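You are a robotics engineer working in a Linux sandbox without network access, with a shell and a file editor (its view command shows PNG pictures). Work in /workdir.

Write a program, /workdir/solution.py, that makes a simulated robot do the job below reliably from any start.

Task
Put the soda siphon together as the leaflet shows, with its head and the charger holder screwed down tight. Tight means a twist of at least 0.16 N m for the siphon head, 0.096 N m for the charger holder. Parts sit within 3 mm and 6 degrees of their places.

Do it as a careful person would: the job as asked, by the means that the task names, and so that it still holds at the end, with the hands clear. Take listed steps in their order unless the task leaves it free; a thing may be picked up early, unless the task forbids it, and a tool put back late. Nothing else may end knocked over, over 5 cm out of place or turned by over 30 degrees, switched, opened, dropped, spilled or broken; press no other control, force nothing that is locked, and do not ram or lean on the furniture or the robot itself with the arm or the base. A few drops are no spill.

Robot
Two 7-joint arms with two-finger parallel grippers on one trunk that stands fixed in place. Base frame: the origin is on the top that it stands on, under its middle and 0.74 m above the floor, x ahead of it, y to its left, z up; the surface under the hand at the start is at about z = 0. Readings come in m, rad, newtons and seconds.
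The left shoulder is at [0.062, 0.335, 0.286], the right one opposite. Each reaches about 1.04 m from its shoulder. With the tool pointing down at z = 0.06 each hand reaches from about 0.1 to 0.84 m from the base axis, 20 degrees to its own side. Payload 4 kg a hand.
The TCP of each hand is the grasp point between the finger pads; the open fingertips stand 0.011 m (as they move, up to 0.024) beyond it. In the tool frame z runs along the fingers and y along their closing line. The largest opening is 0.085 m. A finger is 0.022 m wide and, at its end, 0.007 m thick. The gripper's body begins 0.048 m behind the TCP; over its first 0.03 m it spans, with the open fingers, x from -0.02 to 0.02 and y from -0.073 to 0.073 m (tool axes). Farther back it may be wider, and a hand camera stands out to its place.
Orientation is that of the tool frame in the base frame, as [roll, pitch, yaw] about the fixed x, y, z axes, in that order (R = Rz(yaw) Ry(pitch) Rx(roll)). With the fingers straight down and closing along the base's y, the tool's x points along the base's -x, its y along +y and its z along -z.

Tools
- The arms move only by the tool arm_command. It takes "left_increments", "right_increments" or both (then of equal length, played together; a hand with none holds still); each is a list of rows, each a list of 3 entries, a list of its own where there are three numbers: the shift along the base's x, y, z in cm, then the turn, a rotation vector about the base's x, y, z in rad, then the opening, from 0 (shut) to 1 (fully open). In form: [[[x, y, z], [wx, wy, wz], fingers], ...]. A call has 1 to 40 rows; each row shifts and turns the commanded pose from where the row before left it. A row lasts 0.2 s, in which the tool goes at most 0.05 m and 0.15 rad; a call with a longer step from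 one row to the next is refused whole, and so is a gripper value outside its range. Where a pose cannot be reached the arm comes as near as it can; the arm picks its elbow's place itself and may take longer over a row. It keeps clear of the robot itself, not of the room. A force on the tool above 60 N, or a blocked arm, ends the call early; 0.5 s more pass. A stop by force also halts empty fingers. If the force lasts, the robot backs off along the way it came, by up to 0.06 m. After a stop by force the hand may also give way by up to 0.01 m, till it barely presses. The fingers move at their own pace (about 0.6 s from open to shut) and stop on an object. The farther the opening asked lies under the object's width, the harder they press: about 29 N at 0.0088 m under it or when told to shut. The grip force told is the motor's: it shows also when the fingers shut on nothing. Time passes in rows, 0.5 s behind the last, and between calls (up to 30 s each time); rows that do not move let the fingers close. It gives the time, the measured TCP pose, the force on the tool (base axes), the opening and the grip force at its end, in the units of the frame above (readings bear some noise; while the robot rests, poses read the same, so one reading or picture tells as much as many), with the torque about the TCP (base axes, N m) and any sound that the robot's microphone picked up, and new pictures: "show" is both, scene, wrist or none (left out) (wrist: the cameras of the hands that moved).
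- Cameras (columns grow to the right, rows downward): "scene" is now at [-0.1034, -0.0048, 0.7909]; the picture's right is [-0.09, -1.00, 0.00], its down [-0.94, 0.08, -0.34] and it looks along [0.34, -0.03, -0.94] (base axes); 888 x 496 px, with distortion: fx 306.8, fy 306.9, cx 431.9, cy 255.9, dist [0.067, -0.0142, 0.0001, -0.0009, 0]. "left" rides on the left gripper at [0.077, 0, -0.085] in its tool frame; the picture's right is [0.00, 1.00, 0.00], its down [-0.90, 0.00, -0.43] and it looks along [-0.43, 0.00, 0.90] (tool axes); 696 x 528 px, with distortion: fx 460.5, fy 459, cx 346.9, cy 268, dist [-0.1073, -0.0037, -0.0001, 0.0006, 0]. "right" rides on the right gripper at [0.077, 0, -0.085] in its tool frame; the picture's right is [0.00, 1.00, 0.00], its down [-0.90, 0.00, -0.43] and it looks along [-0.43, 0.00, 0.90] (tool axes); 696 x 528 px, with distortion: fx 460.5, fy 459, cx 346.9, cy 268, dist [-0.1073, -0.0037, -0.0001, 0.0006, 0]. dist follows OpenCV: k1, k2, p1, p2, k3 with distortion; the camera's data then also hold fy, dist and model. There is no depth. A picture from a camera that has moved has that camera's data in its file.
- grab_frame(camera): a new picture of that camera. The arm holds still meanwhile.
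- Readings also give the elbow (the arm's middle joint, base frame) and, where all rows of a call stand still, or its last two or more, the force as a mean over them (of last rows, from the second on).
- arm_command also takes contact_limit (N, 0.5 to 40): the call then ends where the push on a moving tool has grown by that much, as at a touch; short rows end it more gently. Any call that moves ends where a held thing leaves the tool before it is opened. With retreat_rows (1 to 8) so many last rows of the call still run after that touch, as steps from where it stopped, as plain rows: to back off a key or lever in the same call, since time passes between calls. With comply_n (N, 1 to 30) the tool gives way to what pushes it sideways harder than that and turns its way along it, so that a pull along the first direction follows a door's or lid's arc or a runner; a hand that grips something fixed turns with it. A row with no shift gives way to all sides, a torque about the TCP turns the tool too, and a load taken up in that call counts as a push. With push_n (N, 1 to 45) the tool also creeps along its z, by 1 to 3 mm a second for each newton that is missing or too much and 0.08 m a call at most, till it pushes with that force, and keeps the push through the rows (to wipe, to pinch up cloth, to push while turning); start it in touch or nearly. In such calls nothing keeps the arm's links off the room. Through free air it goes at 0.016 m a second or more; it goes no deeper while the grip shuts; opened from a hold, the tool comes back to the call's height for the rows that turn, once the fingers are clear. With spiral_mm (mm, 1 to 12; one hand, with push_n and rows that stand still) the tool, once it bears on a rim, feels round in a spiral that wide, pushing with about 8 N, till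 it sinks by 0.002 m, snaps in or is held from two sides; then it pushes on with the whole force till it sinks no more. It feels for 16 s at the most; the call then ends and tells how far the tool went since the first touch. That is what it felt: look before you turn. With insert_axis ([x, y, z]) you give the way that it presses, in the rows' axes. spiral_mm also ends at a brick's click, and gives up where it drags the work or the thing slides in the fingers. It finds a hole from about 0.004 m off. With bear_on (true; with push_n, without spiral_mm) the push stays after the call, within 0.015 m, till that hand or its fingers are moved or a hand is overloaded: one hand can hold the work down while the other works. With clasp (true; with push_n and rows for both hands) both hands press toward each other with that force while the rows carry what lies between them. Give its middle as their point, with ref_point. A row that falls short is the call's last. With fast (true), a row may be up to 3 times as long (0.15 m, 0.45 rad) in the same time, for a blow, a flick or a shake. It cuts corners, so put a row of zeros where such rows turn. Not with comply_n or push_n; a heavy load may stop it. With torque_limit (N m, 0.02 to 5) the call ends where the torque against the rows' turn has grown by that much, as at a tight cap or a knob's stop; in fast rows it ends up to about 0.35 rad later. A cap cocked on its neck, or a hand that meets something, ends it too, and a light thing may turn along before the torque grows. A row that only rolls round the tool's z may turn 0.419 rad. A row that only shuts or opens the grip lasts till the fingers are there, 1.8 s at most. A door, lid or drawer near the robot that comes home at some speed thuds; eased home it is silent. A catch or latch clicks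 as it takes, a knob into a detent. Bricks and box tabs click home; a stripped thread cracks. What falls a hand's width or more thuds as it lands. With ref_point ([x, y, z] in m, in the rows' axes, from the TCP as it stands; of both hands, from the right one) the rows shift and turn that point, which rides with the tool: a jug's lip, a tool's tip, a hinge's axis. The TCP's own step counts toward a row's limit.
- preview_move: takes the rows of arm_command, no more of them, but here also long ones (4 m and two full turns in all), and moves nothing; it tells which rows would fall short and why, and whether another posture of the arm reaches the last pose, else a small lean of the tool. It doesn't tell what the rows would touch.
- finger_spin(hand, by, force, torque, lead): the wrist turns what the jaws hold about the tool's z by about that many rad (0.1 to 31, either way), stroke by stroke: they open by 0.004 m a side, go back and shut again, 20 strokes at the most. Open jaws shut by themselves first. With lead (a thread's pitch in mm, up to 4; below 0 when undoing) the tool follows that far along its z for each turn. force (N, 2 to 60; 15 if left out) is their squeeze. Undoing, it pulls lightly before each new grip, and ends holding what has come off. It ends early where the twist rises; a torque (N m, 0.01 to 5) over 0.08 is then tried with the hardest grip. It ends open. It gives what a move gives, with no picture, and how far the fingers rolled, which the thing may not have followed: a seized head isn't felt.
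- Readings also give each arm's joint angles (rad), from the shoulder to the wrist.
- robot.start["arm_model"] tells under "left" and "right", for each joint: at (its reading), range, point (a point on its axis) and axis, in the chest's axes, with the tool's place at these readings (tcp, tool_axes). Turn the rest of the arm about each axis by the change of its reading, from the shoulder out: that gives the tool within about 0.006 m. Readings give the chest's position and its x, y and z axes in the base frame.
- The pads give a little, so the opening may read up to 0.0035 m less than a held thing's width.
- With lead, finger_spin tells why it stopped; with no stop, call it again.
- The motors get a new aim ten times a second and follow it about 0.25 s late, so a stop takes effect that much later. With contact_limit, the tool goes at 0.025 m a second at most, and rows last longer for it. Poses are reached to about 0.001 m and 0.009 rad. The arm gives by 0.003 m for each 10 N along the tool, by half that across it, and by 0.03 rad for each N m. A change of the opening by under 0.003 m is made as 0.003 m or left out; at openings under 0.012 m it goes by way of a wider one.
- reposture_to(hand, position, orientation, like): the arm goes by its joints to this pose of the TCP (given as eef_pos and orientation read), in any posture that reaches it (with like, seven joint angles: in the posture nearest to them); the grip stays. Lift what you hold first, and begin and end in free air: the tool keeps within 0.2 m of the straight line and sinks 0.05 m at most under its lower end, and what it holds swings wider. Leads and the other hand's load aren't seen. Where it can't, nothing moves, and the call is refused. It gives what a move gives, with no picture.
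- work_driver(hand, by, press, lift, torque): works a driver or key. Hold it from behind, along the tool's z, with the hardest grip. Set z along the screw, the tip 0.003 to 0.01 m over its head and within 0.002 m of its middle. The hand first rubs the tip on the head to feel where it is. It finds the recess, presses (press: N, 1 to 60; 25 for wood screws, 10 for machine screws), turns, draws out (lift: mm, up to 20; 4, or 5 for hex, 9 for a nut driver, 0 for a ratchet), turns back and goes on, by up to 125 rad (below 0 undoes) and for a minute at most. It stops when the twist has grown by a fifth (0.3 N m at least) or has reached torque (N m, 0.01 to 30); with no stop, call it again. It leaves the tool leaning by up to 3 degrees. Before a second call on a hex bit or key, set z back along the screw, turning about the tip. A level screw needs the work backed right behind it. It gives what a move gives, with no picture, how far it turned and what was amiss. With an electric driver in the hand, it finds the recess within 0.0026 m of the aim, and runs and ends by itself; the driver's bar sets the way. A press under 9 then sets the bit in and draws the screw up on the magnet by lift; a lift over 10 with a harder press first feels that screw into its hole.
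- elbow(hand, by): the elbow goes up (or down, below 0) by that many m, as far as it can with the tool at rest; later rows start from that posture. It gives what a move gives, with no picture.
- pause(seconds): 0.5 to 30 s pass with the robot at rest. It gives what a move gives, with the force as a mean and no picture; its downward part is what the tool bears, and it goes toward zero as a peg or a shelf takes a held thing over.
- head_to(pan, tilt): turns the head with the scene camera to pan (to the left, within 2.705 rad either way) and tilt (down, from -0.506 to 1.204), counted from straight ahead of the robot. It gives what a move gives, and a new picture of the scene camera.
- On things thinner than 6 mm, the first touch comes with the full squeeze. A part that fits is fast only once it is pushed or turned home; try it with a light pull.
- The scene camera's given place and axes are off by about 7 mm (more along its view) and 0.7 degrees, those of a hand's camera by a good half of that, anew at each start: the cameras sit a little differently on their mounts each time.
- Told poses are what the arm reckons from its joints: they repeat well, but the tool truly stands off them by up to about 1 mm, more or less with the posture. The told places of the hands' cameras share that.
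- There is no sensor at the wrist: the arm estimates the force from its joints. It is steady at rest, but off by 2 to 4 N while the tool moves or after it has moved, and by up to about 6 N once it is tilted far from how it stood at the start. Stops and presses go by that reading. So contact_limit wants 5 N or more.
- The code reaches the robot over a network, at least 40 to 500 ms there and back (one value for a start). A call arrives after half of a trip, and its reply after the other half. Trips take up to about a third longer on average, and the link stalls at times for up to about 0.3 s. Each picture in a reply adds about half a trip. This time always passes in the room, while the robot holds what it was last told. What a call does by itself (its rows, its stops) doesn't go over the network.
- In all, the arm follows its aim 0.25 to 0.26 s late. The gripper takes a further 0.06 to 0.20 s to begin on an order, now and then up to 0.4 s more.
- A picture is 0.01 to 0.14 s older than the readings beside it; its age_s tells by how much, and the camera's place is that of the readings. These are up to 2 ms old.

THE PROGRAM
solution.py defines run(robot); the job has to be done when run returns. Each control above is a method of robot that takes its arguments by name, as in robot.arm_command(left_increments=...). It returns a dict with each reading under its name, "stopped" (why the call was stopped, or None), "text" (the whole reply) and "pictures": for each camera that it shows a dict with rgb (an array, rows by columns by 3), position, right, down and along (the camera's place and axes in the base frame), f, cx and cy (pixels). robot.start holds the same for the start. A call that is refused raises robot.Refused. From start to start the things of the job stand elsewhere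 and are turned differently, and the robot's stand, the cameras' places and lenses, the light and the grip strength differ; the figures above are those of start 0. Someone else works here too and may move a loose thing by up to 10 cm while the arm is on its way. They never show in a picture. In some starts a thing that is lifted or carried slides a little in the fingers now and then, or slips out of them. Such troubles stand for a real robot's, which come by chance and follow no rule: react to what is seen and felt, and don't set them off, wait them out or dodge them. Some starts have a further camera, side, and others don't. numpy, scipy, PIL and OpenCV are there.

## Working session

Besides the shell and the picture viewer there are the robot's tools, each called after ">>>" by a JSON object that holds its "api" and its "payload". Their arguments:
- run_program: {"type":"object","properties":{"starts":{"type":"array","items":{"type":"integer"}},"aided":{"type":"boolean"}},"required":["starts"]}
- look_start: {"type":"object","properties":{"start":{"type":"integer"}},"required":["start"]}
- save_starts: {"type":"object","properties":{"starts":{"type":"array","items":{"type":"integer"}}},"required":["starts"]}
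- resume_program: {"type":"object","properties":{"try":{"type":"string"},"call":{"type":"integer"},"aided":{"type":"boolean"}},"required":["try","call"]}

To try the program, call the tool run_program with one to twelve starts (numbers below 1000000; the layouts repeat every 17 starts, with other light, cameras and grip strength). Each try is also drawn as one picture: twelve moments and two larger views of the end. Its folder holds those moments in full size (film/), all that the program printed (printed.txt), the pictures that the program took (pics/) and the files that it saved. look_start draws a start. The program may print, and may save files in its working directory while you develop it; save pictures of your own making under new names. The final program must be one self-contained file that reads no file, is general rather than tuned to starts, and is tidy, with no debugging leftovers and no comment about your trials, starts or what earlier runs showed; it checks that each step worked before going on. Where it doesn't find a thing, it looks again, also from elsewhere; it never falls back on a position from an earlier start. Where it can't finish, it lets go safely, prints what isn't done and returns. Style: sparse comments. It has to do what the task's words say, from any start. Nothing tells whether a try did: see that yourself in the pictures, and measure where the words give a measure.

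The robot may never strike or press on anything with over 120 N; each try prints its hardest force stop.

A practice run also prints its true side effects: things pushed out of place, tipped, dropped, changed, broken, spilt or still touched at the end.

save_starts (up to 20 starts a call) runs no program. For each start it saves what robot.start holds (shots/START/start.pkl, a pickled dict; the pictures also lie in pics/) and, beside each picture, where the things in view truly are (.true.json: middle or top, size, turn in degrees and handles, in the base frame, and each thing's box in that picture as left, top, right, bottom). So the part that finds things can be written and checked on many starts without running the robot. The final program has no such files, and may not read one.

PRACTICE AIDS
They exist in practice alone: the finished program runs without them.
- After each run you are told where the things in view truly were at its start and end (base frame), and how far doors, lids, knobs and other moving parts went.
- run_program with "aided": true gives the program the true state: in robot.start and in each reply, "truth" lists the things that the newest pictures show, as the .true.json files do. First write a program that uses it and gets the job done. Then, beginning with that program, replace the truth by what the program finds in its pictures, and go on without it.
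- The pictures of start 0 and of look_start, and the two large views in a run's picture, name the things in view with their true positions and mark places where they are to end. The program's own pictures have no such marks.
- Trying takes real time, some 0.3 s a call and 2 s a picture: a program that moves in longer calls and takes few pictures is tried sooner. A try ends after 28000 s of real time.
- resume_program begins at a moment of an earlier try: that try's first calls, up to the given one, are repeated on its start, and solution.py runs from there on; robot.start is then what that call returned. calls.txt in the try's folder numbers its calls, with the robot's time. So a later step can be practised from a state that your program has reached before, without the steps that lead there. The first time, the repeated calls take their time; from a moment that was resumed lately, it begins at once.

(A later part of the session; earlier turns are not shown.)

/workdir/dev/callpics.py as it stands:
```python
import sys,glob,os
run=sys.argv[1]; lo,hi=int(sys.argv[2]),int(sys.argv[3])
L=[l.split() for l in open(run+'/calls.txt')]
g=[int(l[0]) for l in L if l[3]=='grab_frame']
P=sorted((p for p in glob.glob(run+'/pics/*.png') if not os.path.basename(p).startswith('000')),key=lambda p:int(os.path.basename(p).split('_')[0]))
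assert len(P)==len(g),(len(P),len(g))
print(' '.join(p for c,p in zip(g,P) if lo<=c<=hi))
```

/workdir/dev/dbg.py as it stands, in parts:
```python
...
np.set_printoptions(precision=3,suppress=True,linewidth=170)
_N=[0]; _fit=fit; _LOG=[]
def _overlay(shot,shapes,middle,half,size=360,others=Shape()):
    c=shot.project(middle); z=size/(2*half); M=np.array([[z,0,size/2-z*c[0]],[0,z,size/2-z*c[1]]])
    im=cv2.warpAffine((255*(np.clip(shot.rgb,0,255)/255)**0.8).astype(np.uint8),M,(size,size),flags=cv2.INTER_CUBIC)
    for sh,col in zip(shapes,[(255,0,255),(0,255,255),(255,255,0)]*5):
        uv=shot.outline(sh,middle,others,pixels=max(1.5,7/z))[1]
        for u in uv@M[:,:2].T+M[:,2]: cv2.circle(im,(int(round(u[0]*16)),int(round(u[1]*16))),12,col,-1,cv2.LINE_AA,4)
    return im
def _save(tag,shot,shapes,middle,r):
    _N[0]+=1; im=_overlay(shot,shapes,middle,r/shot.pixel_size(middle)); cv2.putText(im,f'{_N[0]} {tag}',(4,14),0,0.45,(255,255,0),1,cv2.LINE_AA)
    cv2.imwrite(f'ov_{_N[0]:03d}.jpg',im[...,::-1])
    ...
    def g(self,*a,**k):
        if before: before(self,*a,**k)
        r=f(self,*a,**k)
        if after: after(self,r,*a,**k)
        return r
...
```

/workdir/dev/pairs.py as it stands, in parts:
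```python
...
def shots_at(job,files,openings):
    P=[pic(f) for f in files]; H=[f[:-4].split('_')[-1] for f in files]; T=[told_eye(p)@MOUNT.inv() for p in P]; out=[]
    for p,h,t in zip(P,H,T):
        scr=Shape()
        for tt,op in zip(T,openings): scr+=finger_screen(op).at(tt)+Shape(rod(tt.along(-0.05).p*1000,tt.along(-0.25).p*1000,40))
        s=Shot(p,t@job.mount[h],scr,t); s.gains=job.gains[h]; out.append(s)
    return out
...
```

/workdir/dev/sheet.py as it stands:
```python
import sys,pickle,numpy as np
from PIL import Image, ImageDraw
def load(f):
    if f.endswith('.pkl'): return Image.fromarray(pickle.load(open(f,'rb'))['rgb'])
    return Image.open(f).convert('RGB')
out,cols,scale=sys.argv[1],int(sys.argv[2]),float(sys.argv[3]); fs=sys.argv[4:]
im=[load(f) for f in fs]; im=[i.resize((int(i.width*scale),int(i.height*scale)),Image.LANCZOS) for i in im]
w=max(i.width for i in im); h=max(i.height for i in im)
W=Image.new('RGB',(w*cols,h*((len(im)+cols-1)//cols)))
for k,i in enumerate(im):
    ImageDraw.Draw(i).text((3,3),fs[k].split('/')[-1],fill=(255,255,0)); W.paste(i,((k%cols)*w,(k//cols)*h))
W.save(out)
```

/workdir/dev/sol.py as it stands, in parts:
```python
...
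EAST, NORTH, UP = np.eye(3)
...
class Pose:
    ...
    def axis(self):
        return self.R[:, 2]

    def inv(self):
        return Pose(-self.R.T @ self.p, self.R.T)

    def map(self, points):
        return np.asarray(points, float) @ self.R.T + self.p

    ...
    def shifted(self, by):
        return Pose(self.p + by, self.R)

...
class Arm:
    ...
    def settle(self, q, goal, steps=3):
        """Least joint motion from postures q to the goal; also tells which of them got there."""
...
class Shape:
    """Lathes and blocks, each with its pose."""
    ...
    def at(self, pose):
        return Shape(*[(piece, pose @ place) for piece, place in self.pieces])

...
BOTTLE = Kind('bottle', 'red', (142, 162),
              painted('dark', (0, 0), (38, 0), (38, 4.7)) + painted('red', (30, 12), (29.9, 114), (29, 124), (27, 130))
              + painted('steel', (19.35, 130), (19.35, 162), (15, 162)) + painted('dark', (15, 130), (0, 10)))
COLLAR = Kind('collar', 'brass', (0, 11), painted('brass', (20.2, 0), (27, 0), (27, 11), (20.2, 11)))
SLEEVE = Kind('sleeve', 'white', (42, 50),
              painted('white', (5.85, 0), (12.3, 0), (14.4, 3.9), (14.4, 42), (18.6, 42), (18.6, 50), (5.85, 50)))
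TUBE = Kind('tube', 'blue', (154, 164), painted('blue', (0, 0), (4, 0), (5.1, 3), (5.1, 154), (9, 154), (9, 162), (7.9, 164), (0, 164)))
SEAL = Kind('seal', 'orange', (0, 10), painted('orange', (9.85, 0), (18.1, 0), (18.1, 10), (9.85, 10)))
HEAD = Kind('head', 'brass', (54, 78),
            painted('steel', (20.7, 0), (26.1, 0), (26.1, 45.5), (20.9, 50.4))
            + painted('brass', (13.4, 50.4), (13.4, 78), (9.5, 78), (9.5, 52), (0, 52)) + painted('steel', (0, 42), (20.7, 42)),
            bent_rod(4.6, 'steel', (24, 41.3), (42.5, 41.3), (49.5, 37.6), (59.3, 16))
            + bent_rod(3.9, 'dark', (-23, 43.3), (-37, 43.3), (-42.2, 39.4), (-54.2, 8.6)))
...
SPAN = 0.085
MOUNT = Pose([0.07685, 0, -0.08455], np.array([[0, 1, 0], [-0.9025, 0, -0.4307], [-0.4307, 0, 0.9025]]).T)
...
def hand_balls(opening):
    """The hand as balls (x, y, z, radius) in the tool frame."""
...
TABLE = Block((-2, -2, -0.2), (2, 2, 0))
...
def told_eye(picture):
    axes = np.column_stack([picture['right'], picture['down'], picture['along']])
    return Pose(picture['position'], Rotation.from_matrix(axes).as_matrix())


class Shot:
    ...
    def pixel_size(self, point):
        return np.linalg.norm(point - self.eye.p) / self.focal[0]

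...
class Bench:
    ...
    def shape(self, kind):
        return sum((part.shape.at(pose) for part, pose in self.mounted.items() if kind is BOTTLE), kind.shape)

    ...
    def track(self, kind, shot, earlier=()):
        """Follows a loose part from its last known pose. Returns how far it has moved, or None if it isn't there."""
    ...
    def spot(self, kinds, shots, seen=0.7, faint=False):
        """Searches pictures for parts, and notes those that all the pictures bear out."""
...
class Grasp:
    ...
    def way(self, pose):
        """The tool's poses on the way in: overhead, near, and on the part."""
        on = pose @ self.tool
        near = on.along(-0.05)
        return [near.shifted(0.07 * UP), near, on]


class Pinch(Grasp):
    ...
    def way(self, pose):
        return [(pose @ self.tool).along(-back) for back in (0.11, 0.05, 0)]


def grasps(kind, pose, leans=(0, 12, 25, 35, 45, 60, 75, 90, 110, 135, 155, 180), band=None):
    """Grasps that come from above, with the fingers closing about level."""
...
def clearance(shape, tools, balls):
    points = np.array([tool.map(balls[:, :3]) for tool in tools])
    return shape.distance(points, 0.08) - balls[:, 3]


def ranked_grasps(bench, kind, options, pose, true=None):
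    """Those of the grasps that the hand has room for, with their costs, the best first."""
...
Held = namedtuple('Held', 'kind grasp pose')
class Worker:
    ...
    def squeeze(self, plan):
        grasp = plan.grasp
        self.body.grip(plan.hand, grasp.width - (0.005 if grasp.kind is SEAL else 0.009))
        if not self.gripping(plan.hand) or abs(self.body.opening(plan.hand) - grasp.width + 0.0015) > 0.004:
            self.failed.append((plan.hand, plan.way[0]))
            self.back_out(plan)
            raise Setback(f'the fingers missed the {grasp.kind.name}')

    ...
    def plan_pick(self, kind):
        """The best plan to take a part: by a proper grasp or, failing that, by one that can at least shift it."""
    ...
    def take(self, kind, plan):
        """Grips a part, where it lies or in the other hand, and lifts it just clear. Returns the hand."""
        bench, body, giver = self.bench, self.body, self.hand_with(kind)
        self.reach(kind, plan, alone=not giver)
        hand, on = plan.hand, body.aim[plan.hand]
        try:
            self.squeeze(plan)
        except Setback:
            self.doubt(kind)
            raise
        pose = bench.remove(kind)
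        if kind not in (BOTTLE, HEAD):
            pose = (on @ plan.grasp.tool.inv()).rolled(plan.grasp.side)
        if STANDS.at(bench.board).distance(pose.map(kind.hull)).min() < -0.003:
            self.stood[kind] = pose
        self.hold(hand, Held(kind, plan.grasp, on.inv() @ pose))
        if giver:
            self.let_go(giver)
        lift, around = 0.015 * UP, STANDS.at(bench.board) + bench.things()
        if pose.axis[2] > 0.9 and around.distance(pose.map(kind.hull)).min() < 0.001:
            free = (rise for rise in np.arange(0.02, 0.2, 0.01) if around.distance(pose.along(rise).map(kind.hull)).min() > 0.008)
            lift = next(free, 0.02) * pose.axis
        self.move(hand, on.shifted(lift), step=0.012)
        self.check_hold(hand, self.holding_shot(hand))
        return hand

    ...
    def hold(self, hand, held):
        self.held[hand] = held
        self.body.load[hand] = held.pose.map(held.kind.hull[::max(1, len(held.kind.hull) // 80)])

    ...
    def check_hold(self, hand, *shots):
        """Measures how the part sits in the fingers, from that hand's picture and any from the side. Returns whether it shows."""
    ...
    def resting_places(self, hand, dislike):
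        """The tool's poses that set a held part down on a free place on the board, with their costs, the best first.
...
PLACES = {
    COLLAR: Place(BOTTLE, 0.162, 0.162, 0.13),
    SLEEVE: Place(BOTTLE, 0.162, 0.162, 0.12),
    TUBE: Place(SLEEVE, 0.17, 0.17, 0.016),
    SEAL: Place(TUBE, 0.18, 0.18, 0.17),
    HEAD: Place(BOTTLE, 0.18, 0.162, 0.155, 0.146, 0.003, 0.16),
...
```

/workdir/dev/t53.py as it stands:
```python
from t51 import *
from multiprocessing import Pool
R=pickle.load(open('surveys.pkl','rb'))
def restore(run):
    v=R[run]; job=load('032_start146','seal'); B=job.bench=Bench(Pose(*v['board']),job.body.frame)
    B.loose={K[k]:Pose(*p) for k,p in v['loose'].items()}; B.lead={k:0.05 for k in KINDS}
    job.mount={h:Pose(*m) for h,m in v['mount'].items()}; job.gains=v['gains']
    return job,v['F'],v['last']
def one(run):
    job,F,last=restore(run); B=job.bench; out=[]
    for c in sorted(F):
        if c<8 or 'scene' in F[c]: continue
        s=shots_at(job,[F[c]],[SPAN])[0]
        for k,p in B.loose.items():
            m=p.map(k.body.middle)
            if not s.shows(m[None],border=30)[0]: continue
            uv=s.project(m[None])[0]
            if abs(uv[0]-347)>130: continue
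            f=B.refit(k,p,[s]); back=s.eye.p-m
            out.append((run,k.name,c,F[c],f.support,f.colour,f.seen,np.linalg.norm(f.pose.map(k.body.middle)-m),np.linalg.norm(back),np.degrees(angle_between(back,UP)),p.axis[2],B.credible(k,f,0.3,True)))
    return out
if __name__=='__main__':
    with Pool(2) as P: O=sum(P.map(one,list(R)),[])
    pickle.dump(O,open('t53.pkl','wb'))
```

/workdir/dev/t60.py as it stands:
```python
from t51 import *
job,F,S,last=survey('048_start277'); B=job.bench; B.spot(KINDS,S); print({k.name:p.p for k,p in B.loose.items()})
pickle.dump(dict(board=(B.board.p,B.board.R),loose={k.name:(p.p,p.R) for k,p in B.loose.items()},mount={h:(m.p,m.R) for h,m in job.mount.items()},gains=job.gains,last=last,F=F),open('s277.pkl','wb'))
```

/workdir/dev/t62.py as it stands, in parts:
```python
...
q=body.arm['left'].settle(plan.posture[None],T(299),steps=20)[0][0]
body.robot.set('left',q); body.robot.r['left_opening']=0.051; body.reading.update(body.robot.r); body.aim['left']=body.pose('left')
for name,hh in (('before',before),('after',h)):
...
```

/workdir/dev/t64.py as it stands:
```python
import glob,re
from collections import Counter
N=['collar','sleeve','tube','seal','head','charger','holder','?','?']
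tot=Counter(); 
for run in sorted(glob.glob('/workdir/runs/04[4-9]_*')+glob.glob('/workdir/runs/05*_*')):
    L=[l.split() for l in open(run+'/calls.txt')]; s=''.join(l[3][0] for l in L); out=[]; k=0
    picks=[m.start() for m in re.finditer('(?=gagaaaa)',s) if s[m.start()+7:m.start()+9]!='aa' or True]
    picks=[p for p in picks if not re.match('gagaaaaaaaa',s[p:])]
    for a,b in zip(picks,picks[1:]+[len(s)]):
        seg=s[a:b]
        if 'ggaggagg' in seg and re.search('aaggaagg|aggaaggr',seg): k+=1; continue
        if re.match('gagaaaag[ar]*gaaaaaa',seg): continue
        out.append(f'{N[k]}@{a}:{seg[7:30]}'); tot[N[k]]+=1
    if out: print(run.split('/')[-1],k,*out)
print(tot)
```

>>> {"api": "run_program", "payload": {"starts": [277,281,282,283,284,285,286,287,288,289,290,292]}}

```text
start 277: the program ran to its end; ended at 970 s after 472 calls; force stops 0; side effects: none; picture: runs/050_start277/film.png
truly, at the start (base frame, m): siphon bottle middle [0.211, -0.356, 0.09], turned 99.0 degrees; neck collar middle [0.227, -0.031, 0.015], turned 71.0 degrees; level sleeve middle [0.156, -0.198, 0.025], turned -160.0 degrees; riser tube middle [0.337, 0.132, 0.091], turned -90.0 degrees; rubber seal middle [0.236, 0.146, 0.014], turned 103.0 degrees; soda charger middle [0.432, -0.387, 0.042], turned -114.0 degrees; siphon head middle [0.306, -0.27, 0.034], turned -94.0 degrees; charger holder middle [0.265, -0.483, 0.027], turned -84.0 degrees; siphon leaflet middle [0.637, -0.51, 0.133], turned -90.0 degrees; green work board middle [0.357, -0.128, 0.035], turned -90.0 degrees
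truly, at the end (base frame, m): siphon bottle middle [0.343, 0.017, 0.09], turned 98.0 degrees; neck collar middle [0.342, 0.016, 0.145], turned 24.0 degrees; siphon head middle [0.344, 0.02, 0.194], turned 66.0 degrees; charger holder middle [0.343, 0.017, 0.248], turned 49.0 degrees
The siphon is put together, with head and charger holder tight.

start 281: the program ran to its end; ended at 921 s after 425 calls; force stops 0; side effects: none; picture: runs/050_start281/film.png
truly, at the start (base frame, m): siphon bottle middle [0.252, 0.042, 0.09], turned -40.0 degrees; neck collar middle [0.223, 0.207, 0.015], turned 178.0 degrees; level sleeve middle [0.117, 0.164, 0.016], turned 86.0 degrees; riser tube middle [0.287, 0.382, 0.091], turned -90.0 degrees; rubber seal middle [0.24, 0.457, 0.014], turned 76.0 degrees; soda charger middle [0.286, -0.25, 0.042], turned 33.0 degrees; siphon head middle [0.134, -0.042, 0.026], turned 73.0 degrees; charger holder middle [0.162, 0.091, 0.027], turned -102.0 degrees; green work board middle [0.307, 0.122, 0.035], turned -90.0 degrees; siphon leaflet middle [0.585, -0.234, 0.133], turned -90.0 degrees
truly, at the end (base frame, m): siphon bottle middle [0.252, 0.042, 0.09], turned -45.0 degrees; neck collar middle [0.252, 0.042, 0.145], turned 159.0 degrees; siphon head middle [0.249, 0.041, 0.194], turned -164.0 degrees; charger holder middle [0.252, 0.042, 0.248], turned 50.0 degrees
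The siphon is put together, with head and charger holder tight.

start 282: the program ran to its end; ended at 847 s after 431 calls; force stops 0; side effects: none; picture: runs/050_start282/film.png
truly, at the start (base frame, m): siphon bottle middle [0.305, 0.067, 0.09], turned 149.0 degrees; neck collar middle [0.223, 0.251, 0.015], turned -27.0 degrees; level sleeve middle [0.302, 0.343, 0.034], turned 28.0 degrees; riser tube middle [0.337, 0.232, 0.091], turned -90.0 degrees; rubber seal middle [0.168, 0.076, 0.005], turned -65.0 degrees; soda charger middle [0.321, -0.364, 0.042], turned 127.0 degrees; siphon head middle [0.164, -0.165, 0.025], turned -155.0 degrees; charger holder middle [0.161, -0.077, 0.018], turned -14.0 degrees; green work board middle [0.357, -0.028, 0.035], turned -90.0 degrees
truly, at the end (base frame, m): siphon bottle middle [0.306, 0.065, 0.09], turned 149.0 degrees; neck collar middle [0.306, 0.066, 0.145], turned -52.0 degrees; siphon head middle [0.303, 0.066, 0.194], turned 153.0 degrees; charger holder middle [0.306, 0.065, 0.248], turned -69.0 degrees
The siphon is put together, with head and charger holder tight.

start 283: the program ran to its end; ended at 1010 s after 445 calls; force stops 0; side effects: none; picture: runs/050_start283/film.png
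truly, at the start (base frame, m): siphon bottle middle [0.113, -0.061, 0.081], turned 34.0 degrees; neck collar middle [0.174, 0.265, 0.01], turned -96.0 degrees; level sleeve middle [0.294, 0.424, 0.034], turned -75.0 degrees; riser tube middle [0.337, 0.332, 0.091], turned -90.0 degrees; rubber seal middle [0.229, 0.052, 0.014], turned -29.0 degrees; soda charger middle [0.317, 0.021, 0.042], turned 82.0 degrees; siphon head middle [0.248, -0.329, 0.033], turned -112.0 degrees; charger holder middle [0.14, -0.142, 0.018], turned -49.0 degrees; green work board middle [0.357, 0.072, 0.035], turned -90.0 degrees; siphon leaflet middle [0.627, -0.318, 0.133], turned -90.0 degrees
truly, at the end (base frame, m): siphon bottle middle [0.409, -0.066, 0.09], turned 20.0 degrees; neck collar middle [0.41, -0.065, 0.145], turned 115.0 degrees; siphon head middle [0.412, -0.064, 0.194], turned 31.0 degrees; charger holder middle [0.409, -0.066, 0.248], turned -28.0 degrees
The siphon is put together, with head and charger holder tight.

start 284: the program ran to its end; ended at 910 s after 447 calls; force stops 0; side effects: none; picture: runs/050_start284/film.png
truly, at the start (base frame, m): siphon bottle middle [0.07, -0.196, 0.081], turned 47.0 degrees; neck collar middle [0.099, 0.205, 0.006], turned -176.0 degrees; level sleeve middle [0.229, 0.261, 0.034], turned 103.0 degrees; riser tube middle [0.287, 0.282, 0.091], turned -90.0 degrees; rubber seal middle [0.219, 0.381, 0.014], turned 5.0 degrees; soda charger middle [0.348, -0.294, 0.042], turned -118.0 degrees; siphon head middle [0.171, 0.046, 0.034], turned -38.0 degrees; charger holder middle [0.257, -0.343, 0.027], turned -60.0 degrees; green work board middle [0.307, 0.022, 0.035], turned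 -90.0 degrees
truly, at the end (base frame, m): siphon bottle middle [0.321, -0.073, 0.09], turned 43.0 degrees; neck collar middle [0.321, -0.073, 0.145], turned 174.0 degrees; siphon head middle [0.324, -0.075, 0.194], turned -26.0 degrees; charger holder middle [0.321, -0.073, 0.248], turned -65.0 degrees
The siphon is put together, with head and charger holder tight.

start 285: the program ran to its end; ended at 571 s after 320 calls; force stops 0; side effects: none; picture: runs/050_start285/film.png
truly, at the start (base frame, m): siphon bottle middle [0.101, -0.23, 0.085], turned -87.0 degrees; neck collar middle [0.199, 0.228, 0.015], turned -56.0 degrees; level sleeve middle [0.189, 0.306, 0.034], turned 110.0 degrees; riser tube middle [0.277, 0.203, 0.091], turned -89.0 degrees; rubber seal middle [0.252, -0.003, 0.014], turned -11.0 degrees; soda charger middle [0.293, -0.348, 0.042], turned 30.0 degrees; siphon head middle [0.114, -0.003, 0.025], turned -162.0 degrees; charger holder middle [0.222, -0.426, 0.027], turned -9.0 degrees; green work board middle [0.301, -0.056, 0.035], turned -89.0 degrees; siphon leaflet middle [0.577, -0.441, 0.133], turned -90.0 degrees
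truly, at the end (base frame, m): siphon bottle middle [0.318, -0.15, 0.09], turned -75.0 degrees; neck collar middle [0.318, -0.151, 0.145], turned -27.0 degrees; level sleeve middle [0.318, -0.151, 0.154], turned 39.0 degrees; riser tube middle [0.318, -0.151, 0.107], turned -124.0 degrees; rubber seal middle [0.318, -0.151, 0.184], turned -9.0 degrees; soda charger middle [0.293, -0.348, 0.042], turned 30.0 degrees; siphon head middle [0.108, -0.006, 0.025], turned -163.0 degrees; charger holder middle [0.222, -0.426, 0.027], turned -9.0 degrees
Stopped: no place to put the head down.
Not done: head, charger, holder.

start 286: the program ran to its end; ended at 898 s after 433 calls; force stops 0; side effects: none; picture: runs/050_start286/film.png
truly, at the start (base frame, m): siphon bottle middle [0.16, -0.046, 0.085], turned -87.0 degrees; neck collar middle [0.259, -0.114, 0.015], turned 67.0 degrees; level sleeve middle [0.161, -0.126, 0.025], turned 152.0 degrees; riser tube middle [0.337, 0.132, 0.091], turned -90.0 degrees; rubber seal middle [0.217, 0.265, 0.014], turned -121.0 degrees; soda charger middle [0.325, -0.27, 0.042], turned -23.0 degrees; siphon head middle [0.167, -0.275, 0.025], turned -124.0 degrees; charger holder middle [0.313, -0.322, 0.027], turned -7.0 degrees; siphon leaflet middle [0.635, -0.504, 0.133], turned -89.0 degrees; green work board middle [0.357, -0.128, 0.035], turned -90.0 degrees
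truly, at the end (base frame, m): siphon bottle middle [0.317, 0.009, 0.09], turned -81.0 degrees; neck collar middle [0.317, 0.008, 0.145], turned 18.0 degrees; level sleeve middle [0.317, 0.008, 0.154], turned -162.0 degrees; rubber seal middle [0.318, 0.009, 0.184], turned -14.0 degrees; siphon head middle [0.315, 0.011, 0.194], turned 147.0 degrees; charger holder middle [0.317, 0.009, 0.248], turned -126.0 degrees
The siphon is put together, with head and charger holder tight.

start 287: the program ran to its end; ended at 1092 s after 531 calls; force stops 0; side effects: none; picture: runs/050_start287/film.png
truly, at the start (base frame, m): siphon bottle middle [0.246, -0.112, 0.09], turned -57.0 degrees; neck collar middle [0.228, 0.028, 0.015], turned -49.0 degrees; level sleeve middle [0.187, 0.123, 0.034], turned -54.0 degrees; riser tube middle [0.287, 0.182, 0.091], turned -90.0 degrees; rubber seal middle [0.204, 0.272, 0.014], turned -132.0 degrees; soda charger middle [0.336, -0.347, 0.042], turned 104.0 degrees; siphon head middle [0.103, -0.104, 0.025], turned -103.0 degrees; charger holder middle [0.212, -0.221, 0.027], turned 145.0 degrees; green work board middle [0.307, -0.078, 0.035], turned -90.0 degrees; siphon leaflet middle [0.577, -0.468, 0.133], turned -90.0 degrees
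truly, at the end (base frame, m): siphon bottle middle [0.247, -0.113, 0.09], turned -55.0 degrees; neck collar middle [0.248, -0.113, 0.145], turned -47.0 degrees; siphon head middle [0.248, -0.109, 0.194], turned 86.0 degrees; charger holder middle [0.247, -0.113, 0.248], turned 73.0 degrees
The siphon is put together, with head and charger holder tight.

start 288: the program ran to its end; ended at 908 s after 421 calls; force stops 0; side effects: none; picture: runs/050_start288/film.png
truly, at the start (base frame, m): siphon bottle middle [0.224, 0.182, 0.09], turned -21.0 degrees; neck collar middle [0.232, 0.386, 0.015], turned -159.0 degrees; level sleeve middle [0.105, 0.092, 0.025], turned 70.0 degrees; riser tube middle [0.287, 0.282, 0.091], turned -90.0 degrees; rubber seal middle [0.221, 0.304, 0.014], turned -22.0 degrees; soda charger middle [0.296, -0.28, 0.042], turned 144.0 degrees; siphon head middle [0.183, -0.176, 0.034], turned 10.0 degrees; charger holder middle [0.145, -0.047, 0.026], turned 96.0 degrees; green work board middle [0.307, 0.022, 0.035], turned -90.0 degrees
truly, at the end (base frame, m): siphon bottle middle [0.322, 0.024, 0.09], turned -19.0 degrees; neck collar middle [0.322, 0.024, 0.145], turned 10.0 degrees; siphon head middle [0.319, 0.022, 0.194], turned -153.0 degrees; charger holder middle [0.322, 0.024, 0.248], turned -100.0 degrees
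The siphon is put together, with head and charger holder tight.

start 289: the program ran to its end; ended at 1098 s after 532 calls; force stops 0; side effects: none; picture: runs/050_start289/film.png
truly, at the start (base frame, m): siphon bottle middle [0.237, 0.035, 0.09], turned -127.0 degrees; neck collar middle [0.207, 0.147, 0.015], turned -90.0 degrees; level sleeve middle [0.111, 0.183, 0.017], turned -74.0 degrees; riser tube middle [0.287, 0.282, 0.091], turned -90.0 degrees; rubber seal middle [0.062, 0.227, 0.005], turned -118.0 degrees; soda charger middle [0.265, -0.262, 0.042], turned -79.0 degrees; siphon head middle [0.19, -0.164, 0.034], turned 95.0 degrees; charger holder middle [0.094, 0.003, 0.018], turned 118.0 degrees; green work board middle [0.307, 0.022, 0.035], turned -90.0 degrees
truly, at the end (base frame, m): siphon bottle middle [0.237, 0.037, 0.09], turned -116.0 degrees; neck collar middle [0.238, 0.038, 0.145], turned -98.0 degrees; level sleeve middle [0.238, 0.037, 0.154], turned 133.0 degrees; rubber seal middle [0.239, 0.037, 0.184], turned -62.0 degrees; siphon head middle [0.234, 0.036, 0.194], turned -150.0 degrees; charger holder middle [0.237, 0.037, 0.248], turned -43.0 degrees
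truly, parts that move: door lever turns from 0 (shut) to 40 (open) degrees: -0 at the start, -0 to -0 on the way, -0 at the end
The siphon is put together, with head and charger holder tight.

start 290: the program ran to its end; ended at 999 s after 495 calls; force stops 0; side effects: none; picture: runs/050_start290/film.png
truly, at the start (base frame, m): siphon bottle middle [0.235, 0.03, 0.09], turned -56.0 degrees; neck collar middle [0.134, 0.183, 0.012], turned -91.0 degrees; level sleeve middle [0.253, 0.236, 0.034], turned 102.0 degrees; riser tube middle [0.287, 0.182, 0.091], turned -90.0 degrees; rubber seal middle [0.142, 0.0, 0.012], turned -164.0 degrees; soda charger middle [0.287, -0.434, 0.042], turned 81.0 degrees; siphon head middle [0.18, -0.206, 0.034], turned -131.0 degrees; charger holder middle [0.236, -0.427, 0.027], turned -146.0 degrees; green work board middle [0.307, -0.078, 0.035], turned -90.0 degrees; siphon leaflet middle [0.585, -0.449, 0.133], turned -89.0 degrees
truly, at the end (base frame, m): siphon bottle middle [0.238, 0.032, 0.09], turned -61.0 degrees; neck collar middle [0.239, 0.032, 0.145], turned -132.0 degrees; siphon head middle [0.235, 0.031, 0.194], turned -158.0 degrees; charger holder middle [0.238, 0.032, 0.248], turned -52.0 degrees
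The siphon is put together, with head and charger holder tight.

start 292: the program ran to its end; ended at 977 s after 461 calls; force stops 0; side effects: none; picture: runs/050_start292/film.png
truly, at the start (base frame, m): siphon bottle middle [0.249, 0.017, 0.09], turned 14.0 degrees; neck collar middle [0.091, 0.141, 0.006], turned 98.0 degrees; level sleeve middle [0.163, 0.244, 0.034], turned 100.0 degrees; riser tube middle [0.287, 0.282, 0.091], turned -90.0 degrees; rubber seal middle [0.213, 0.16, 0.014], turned 79.0 degrees; soda charger middle [0.267, -0.315, 0.042], turned -34.0 degrees; siphon head middle [0.12, -0.011, 0.025], turned 117.0 degrees; charger holder middle [0.218, -0.14, 0.027], turned 94.0 degrees; green work board middle [0.307, 0.022, 0.035], turned -90.0 degrees
truly, at the end (base frame, m): siphon bottle middle [0.249, 0.021, 0.09], turned 0.0 degrees; neck collar middle [0.25, 0.02, 0.145], turned 41.0 degrees; siphon head middle [0.251, 0.023, 0.194], turned 48.0 degrees; charger holder middle [0.249, 0.021, 0.248], turned -92.0 degrees
The siphon is put together, with head and charger holder tight.
```

```bash
cd /workdir; awk '{printf "%s", substr($4,1,1)}' runs/050_start285/calls.txt; echo; tail -50 runs/050_start285/calls.txt | tr '\n' ';'; python3 dev/sheet.py /tmp/a.png 4 0.6 $(python3 dev/callpics.py runs/050_start285 280 330); python3 dev/t64.py | tail -14
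```

```text
grragagaggrrgrrgrrgrragagaggrgrgrgrgagaaaagaappaaragrgagaaaagaagaaaaaagrrgagaaaagarrgarggaggaggaaggaaggaaggrrrgagaaaagarrrppaarragrrgagaaaagaagaaaaaagrrrrrrgagaaaagarrrrrgaraggaggaggaggaaggaaggaaggrrrgagaaaagarrgarggaggaggaggaggaaggaaggaaggrrrgagaaaagarrrgarggaggaggaggaaggaggaaggrrrgagaaaagppppaarragrrgagaaaagaaarrr
268 450.5 s grab_frame;269 450.9 s grab_frame;270 452.7 s arm_command;271 455.0 s arm_command;272 455.3 s grab_frame;273 455.8 s grab_frame;274 458.8 s arm_command;275 459.1 s grab_frame;276 459.5 s grab_frame;277 461.1 s arm_command;278 462.7 s arm_command;279 463.0 s grab_frame;280 463.5 s grab_frame;281 468.4 s reposture_to;282 475.0 s reposture_to;283 481.5 s reposture_to;284 481.8 s grab_frame;285 484.8 s arm_command;286 485.2 s grab_frame;287 487.7 s arm_command;288 489.9 s arm_command;289 491.3 s arm_command;290 492.5 s arm_command;291 492.8 s grab_frame;292 494.2 s pause;293 495.5 s pause;294 496.8 s pause;295 498.1 s pause;296 499.5 s arm_command;297 501.1 s arm_command;298 505.5 s reposture_to;299 509.1 s reposture_to;300 510.5 s arm_command;301 510.8 s grab_frame;302 514.8 s reposture_to;303 517.2 s reposture_to;304 517.5 s grab_frame;305 520.1 s arm_command;306 520.4 s grab_frame;307 522.8 s arm_command;308 525.1 s arm_command;309 526.6 s arm_command;310 527.8 s arm_command;311 528.0 s grab_frame;312 559.9 s arm_command;313 561.6 s arm_command;314 563.2 s arm_command;315 566.2 s reposture_to;316 569.3 s reposture_to;317 570.3 s reposture_to;047_start268 7 collar@62:arrragrrr collar@78:aarrrgrrr
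047_start270 7 holder@343:garraarragr
048_start271 7 head@211:garaarragrrr head@230:gaarrrrgrrr holder@384:gaaarragrr
048_start272 7 collar@40:aarragrr seal@171:arrrragrrrgagrr
048_start275 7 head@217:garaarragrrr
048_start277 4 collar@39:gaarragrr collar@75:garraarragrr seal@212:aragr seal@224:aragr head@272:gaaarrrgrrrr head@291:gaaarrrr
048_start291 7 collar@52:garraarragrr seal@199:garraarragrr
049_start277 3 collar@39:gaarragrr collar@75:garraarragrr
050_start277 5 collar@71:garrrgarggaggaggaggaagg head@375:gappaarragrr
050_start285 4 collar@35:gaappaaragr sleeve@110:garrrppaarragrr head@283:gppppaarragrr head@303:gaaarrr
050_start287 7 sleeve@83:garrrppaarragrrr holder@386:gappaarrragrr holder@427:gappaarragrrrr
050_start289 7 seal@162:ppaarragrr
050_start290 7 collar@40:gappaarragrr head@222:gappaarrrgrrr head@242:arrrgrr
Counter({'collar': 16, 'head': 12, 'holder': 11, 'seal': 7, 'sleeve': 5, 'charger': 4})
```

View /tmp/a.png

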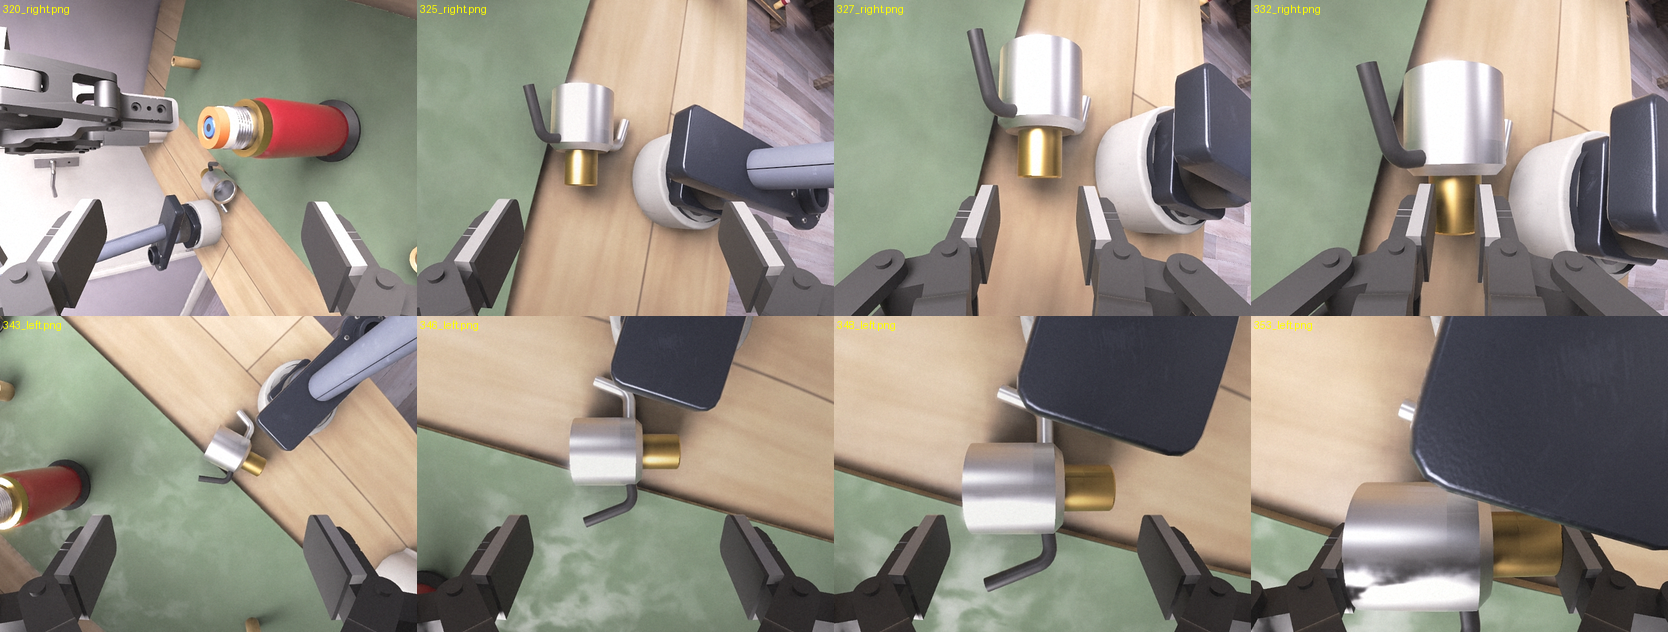

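View /workdir/runs/050_start285/film.png

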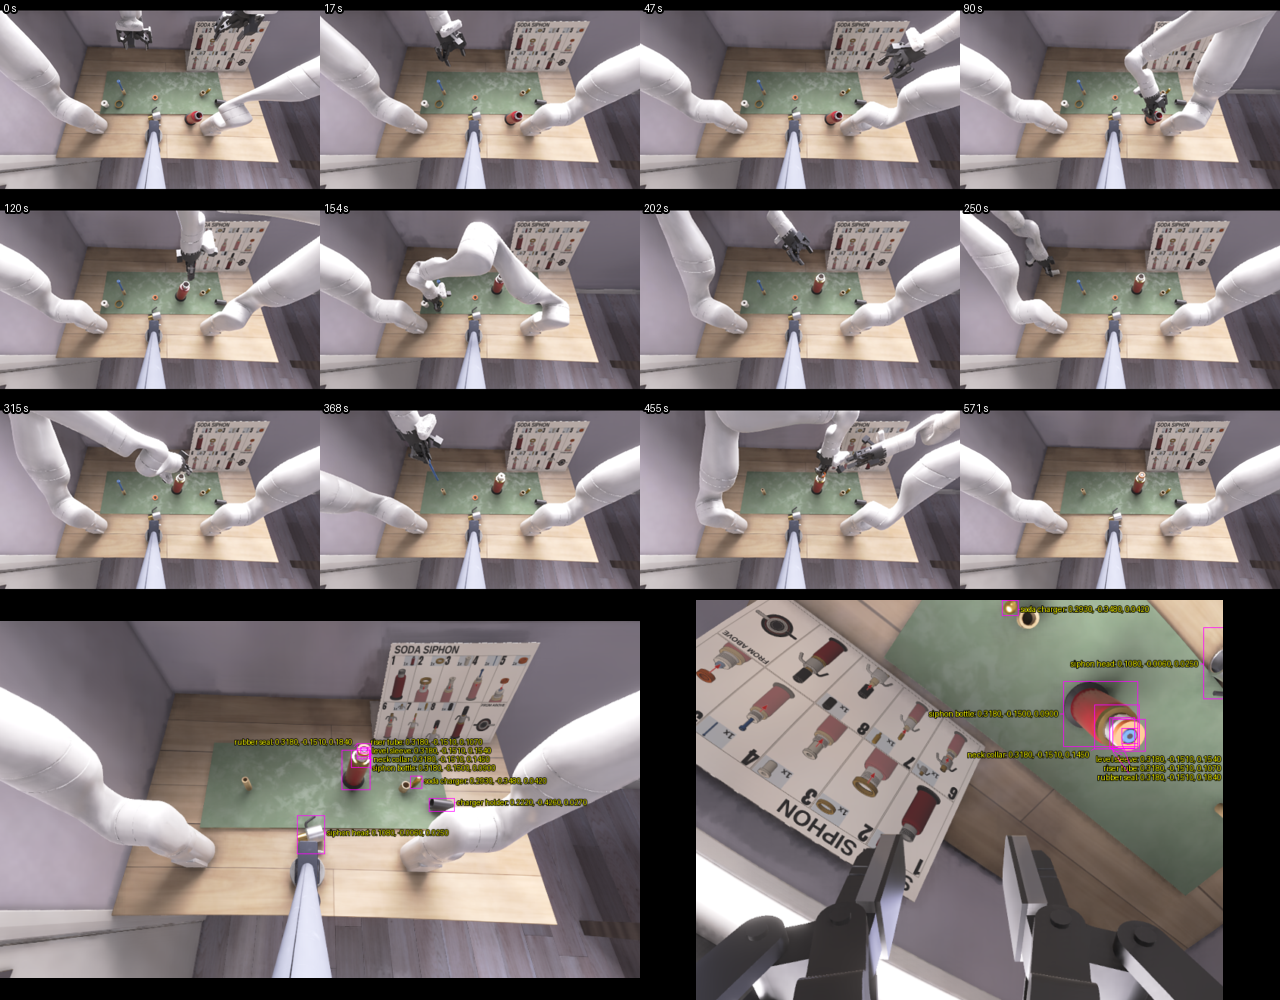

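```bash
cd /workdir/dev && sed -e 's/048_start277/050_start285/; s/s277/s285/' t60.py > t66.py && python3 t66.py && cat > t67.py <<'EOF'
import t53
from t53 import *
import sol
t53.R['050_start285']=pickle.load(open('s285.pkl','rb'))
job,F,_=restore('050_start285'); B=job.bench; body=job.body
for k in (COLLAR,SLEEVE,TUBE,SEAL): B.loose.pop(k,None)
B.loose[BOTTLE]=Pose([0.318,-0.15,0.009],np.eye(3)); B.mounted={k:Pose(PLACES[k].rest*UP,np.eye(3)) for k in (COLLAR,SLEEVE,TUBE,SEAL)}
def d(p): return dict(p=p.p,axis=p.axis,x=p.R[:,0])
T=lambda c: told_eye(pic(F[c]))@MOUNT.inv()
print('survey',d(B.loose[HEAD]))
def show(plan): g=plan.grasp; print(plan.hand,type(g).__name__,round(plan.cost,2),np.degrees([g.side,g.lean]),g.band,g.width,d(plan.way[-1]))
plan=job.plan_pick(HEAD); show(plan)
for c in (284,286): print('track',B.track(HEAD,shots_at(job,[F[c]],[0.045])[0]), d(B.loose[HEAD]))
for c in (284,286,291,304,306,311): print(c,d(T(c)))
B.loose.pop(HEAD); B.spot([HEAD],shots_at(job,[F[301]],[SPAN])); print(d(B.loose[HEAD]))
pose=B.loose[HEAD]
print('proper',[(round(float(c),2),round(np.degrees(g.lean)),round(np.degrees(g.side))) for c,g in ranked_grasps(B,HEAD,list(grasps(HEAD,pose)),pose)][:10])
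plan=job.plan_pick(HEAD); show(plan); g=plan.grasp
for c in (304,306): print('track',B.track(HEAD,shots_at(job,[F[c]],[SPAN])[0]), d(B.loose[HEAD]))
head=B.loose.pop(HEAD)
on=T(311).shifted(-0.015*UP); before=on.inv()@head
for n in ('check_hold','gripping','shot'): job.__dict__.pop(n,None)
job.hold('left',Held(HEAD,g,before)); print('before',d(before))
_fit=sol.fit; L=[]
def f(*a,**k): r=_fit(*a,**k); L.append(round(r.support,2)); return r
sol.fit=f
S=shots_at(job,[F[311]],[0.077])
print(job.check_hold('left',*S),L); h=job.held['left'].pose; print('after',d(h))
q=body.arm['left'].settle(plan.posture[None],T(311),steps=20)[0][0]
body.robot.set('left',q); body.robot.r['left_opening']=0.077; body.reading.update(body.robot.r); body.aim['left']=body.pose('left')
for name,hh in (('before',before),('after',h)):
    job.hold('left',Held(HEAD,g,hh))
    for R in [np.eye(3)]+HEAD.lying+[(body.aim['left']@hh).R]:
        part = Pose([0, 0, -(HEAD.hull @ R.T)[:, 2].min()], R); tool=part@hh.inv()
        print(name,'axis z',round(tool.axis[2],2),'clear',round(clearance(Shape(TABLE), [tool], hand_balls(g.width)).min(),4))
    t=time.time(); places=job.resting_places('left',lambda w:12*np.abs(w[:,0]-0.37)); print(len(places),time.time()-t)
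exec(open('dbg.py').read().split('def _save')[0].replace('_fit=fit;',''))
p=S[0].tool@h; cv2.imwrite('/tmp/a.png',_overlay(S[-1],[HEAD.shape.at(p)],p.map(HEAD.body.middle),0.07/S[-1].pixel_size(p.p))[...,::-1])
EOF
time python3 t67.py
```

```text
{'bottle': array([ 0.111, -0.228,  0.005]), 'head': array([ 0.126, -0.039,  0.031]), 'tube': array([0.275, 0.203, 0.009]), 'seal': array([ 0.251, -0.003,  0.009]), 'charger': array([ 0.294, -0.347,  0.009]), 'collar': array([0.198, 0.228, 0.009]), 'sleeve': array([0.187, 0.306, 0.009]), 'holder': array([ 0.226, -0.394,  0.028])}
survey {'p': array([ 0.126, -0.039,  0.031]), 'axis': array([-0.258,  0.96 , -0.105]), 'x': array([-0.873, -0.279, -0.401])}
right Grasp 5.93 [143.775  60.   ] [0.054 0.078] 0.0268 {'p': array([0.114, 0.038, 0.037]), 'axis': array([-0.269, -0.668, -0.694]), 'x': array([ 0.453, -0.723,  0.521])}
track 0.0015050924661003235 {'p': array([ 0.127, -0.039,  0.031]), 'axis': array([-0.259,  0.96 , -0.103]), 'x': array([-0.872, -0.279, -0.401])}
track 0.0004752257566375315 {'p': array([ 0.128, -0.039,  0.031]), 'axis': array([-0.258,  0.961, -0.1  ]), 'x': array([-0.871, -0.276, -0.405])}
284 {'p': array([0.128, 0.072, 0.141]), 'axis': array([-0.267, -0.666, -0.696]), 'x': array([ 0.456, -0.724,  0.518])}
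286 {'p': array([0.128, 0.071, 0.071]), 'axis': array([-0.267, -0.671, -0.692]), 'x': array([ 0.456, -0.721,  0.522])}
291 {'p': array([0.114, 0.038, 0.053]), 'axis': array([-0.269, -0.664, -0.697]), 'x': array([ 0.457, -0.725,  0.515])}
304 {'p': array([0.137, 0.004, 0.135]), 'axis': array([-0.245, -0.076, -0.967]), 'x': array([-0.925, -0.281,  0.257])}
306 {'p': array([ 0.123, -0.001,  0.077]), 'axis': array([-0.254, -0.058, -0.965]), 'x': array([-0.922, -0.285,  0.26 ])}
311 {'p': array([ 0.109, -0.003,  0.044]), 'axis': array([-0.253, -0.067, -0.965]), 'x': array([-0.922, -0.284,  0.262])}
{'p': array([ 0.121, -0.043,  0.026]), 'axis': array([-0.289,  0.957, -0.   ]), 'x': array([-0.901, -0.272, -0.338])}
proper [(1.8, 35, 125), (1.81, 35, 110), (1.83, 45, 125), (2.32, 45, 140), (6.83, -45, 305), (6.93, -35, 290), (7.31, -35, 305), (7.32, -45, 320)]
right Pinch 8.03 [124.777 -90.   ] (0, np.float64(0.078)) 0.078 {'p': array([ 0.11 , -0.005,  0.029]), 'axis': array([-0.248, -0.075, -0.966]), 'x': array([-0.925, -0.279,  0.259])}
track 0.0011872045495495357 {'p': array([ 0.121, -0.041,  0.026]), 'axis': array([-0.293,  0.956,  0.016]), 'x': array([-0.893, -0.267, -0.363])}
track 0.00038529720414454696 {'p': array([ 0.121, -0.042,  0.026]), 'axis': array([-0.292,  0.956,  0.01 ]), 'x': array([-0.906, -0.273, -0.322])}
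before {'p': array([-0.001, -0.04 ,  0.003]), 'axis': array([0.   , 1.   , 0.001]), 'x': array([ 0.829, -0.001,  0.559])}
True [0.41, 0.48, 0.47, 0.46, 0.45, 0.4, 0.4, 0.41, 0.4]
after {'p': array([-0.001, -0.039,  0.003]), 'axis': array([0.003, 1.   , 0.006]), 'x': array([ 0.843, -0.006,  0.537])}
before axis z 0.0 clear -0.0341
before axis z -0.97 clear 0.0132
before axis z 0.58 clear -0.1238
before axis z -0.97 clear 0.013
599 1.3674964904785156
after axis z 0.01 clear -0.0349
after axis z -0.98 clear 0.0139
after axis z 0.6 clear -0.1279
after axis z -0.97 clear 0.0135
598 1.3651647567749023
real	0m11.394s
user	0m11.510s
sys	0m0.152s
```

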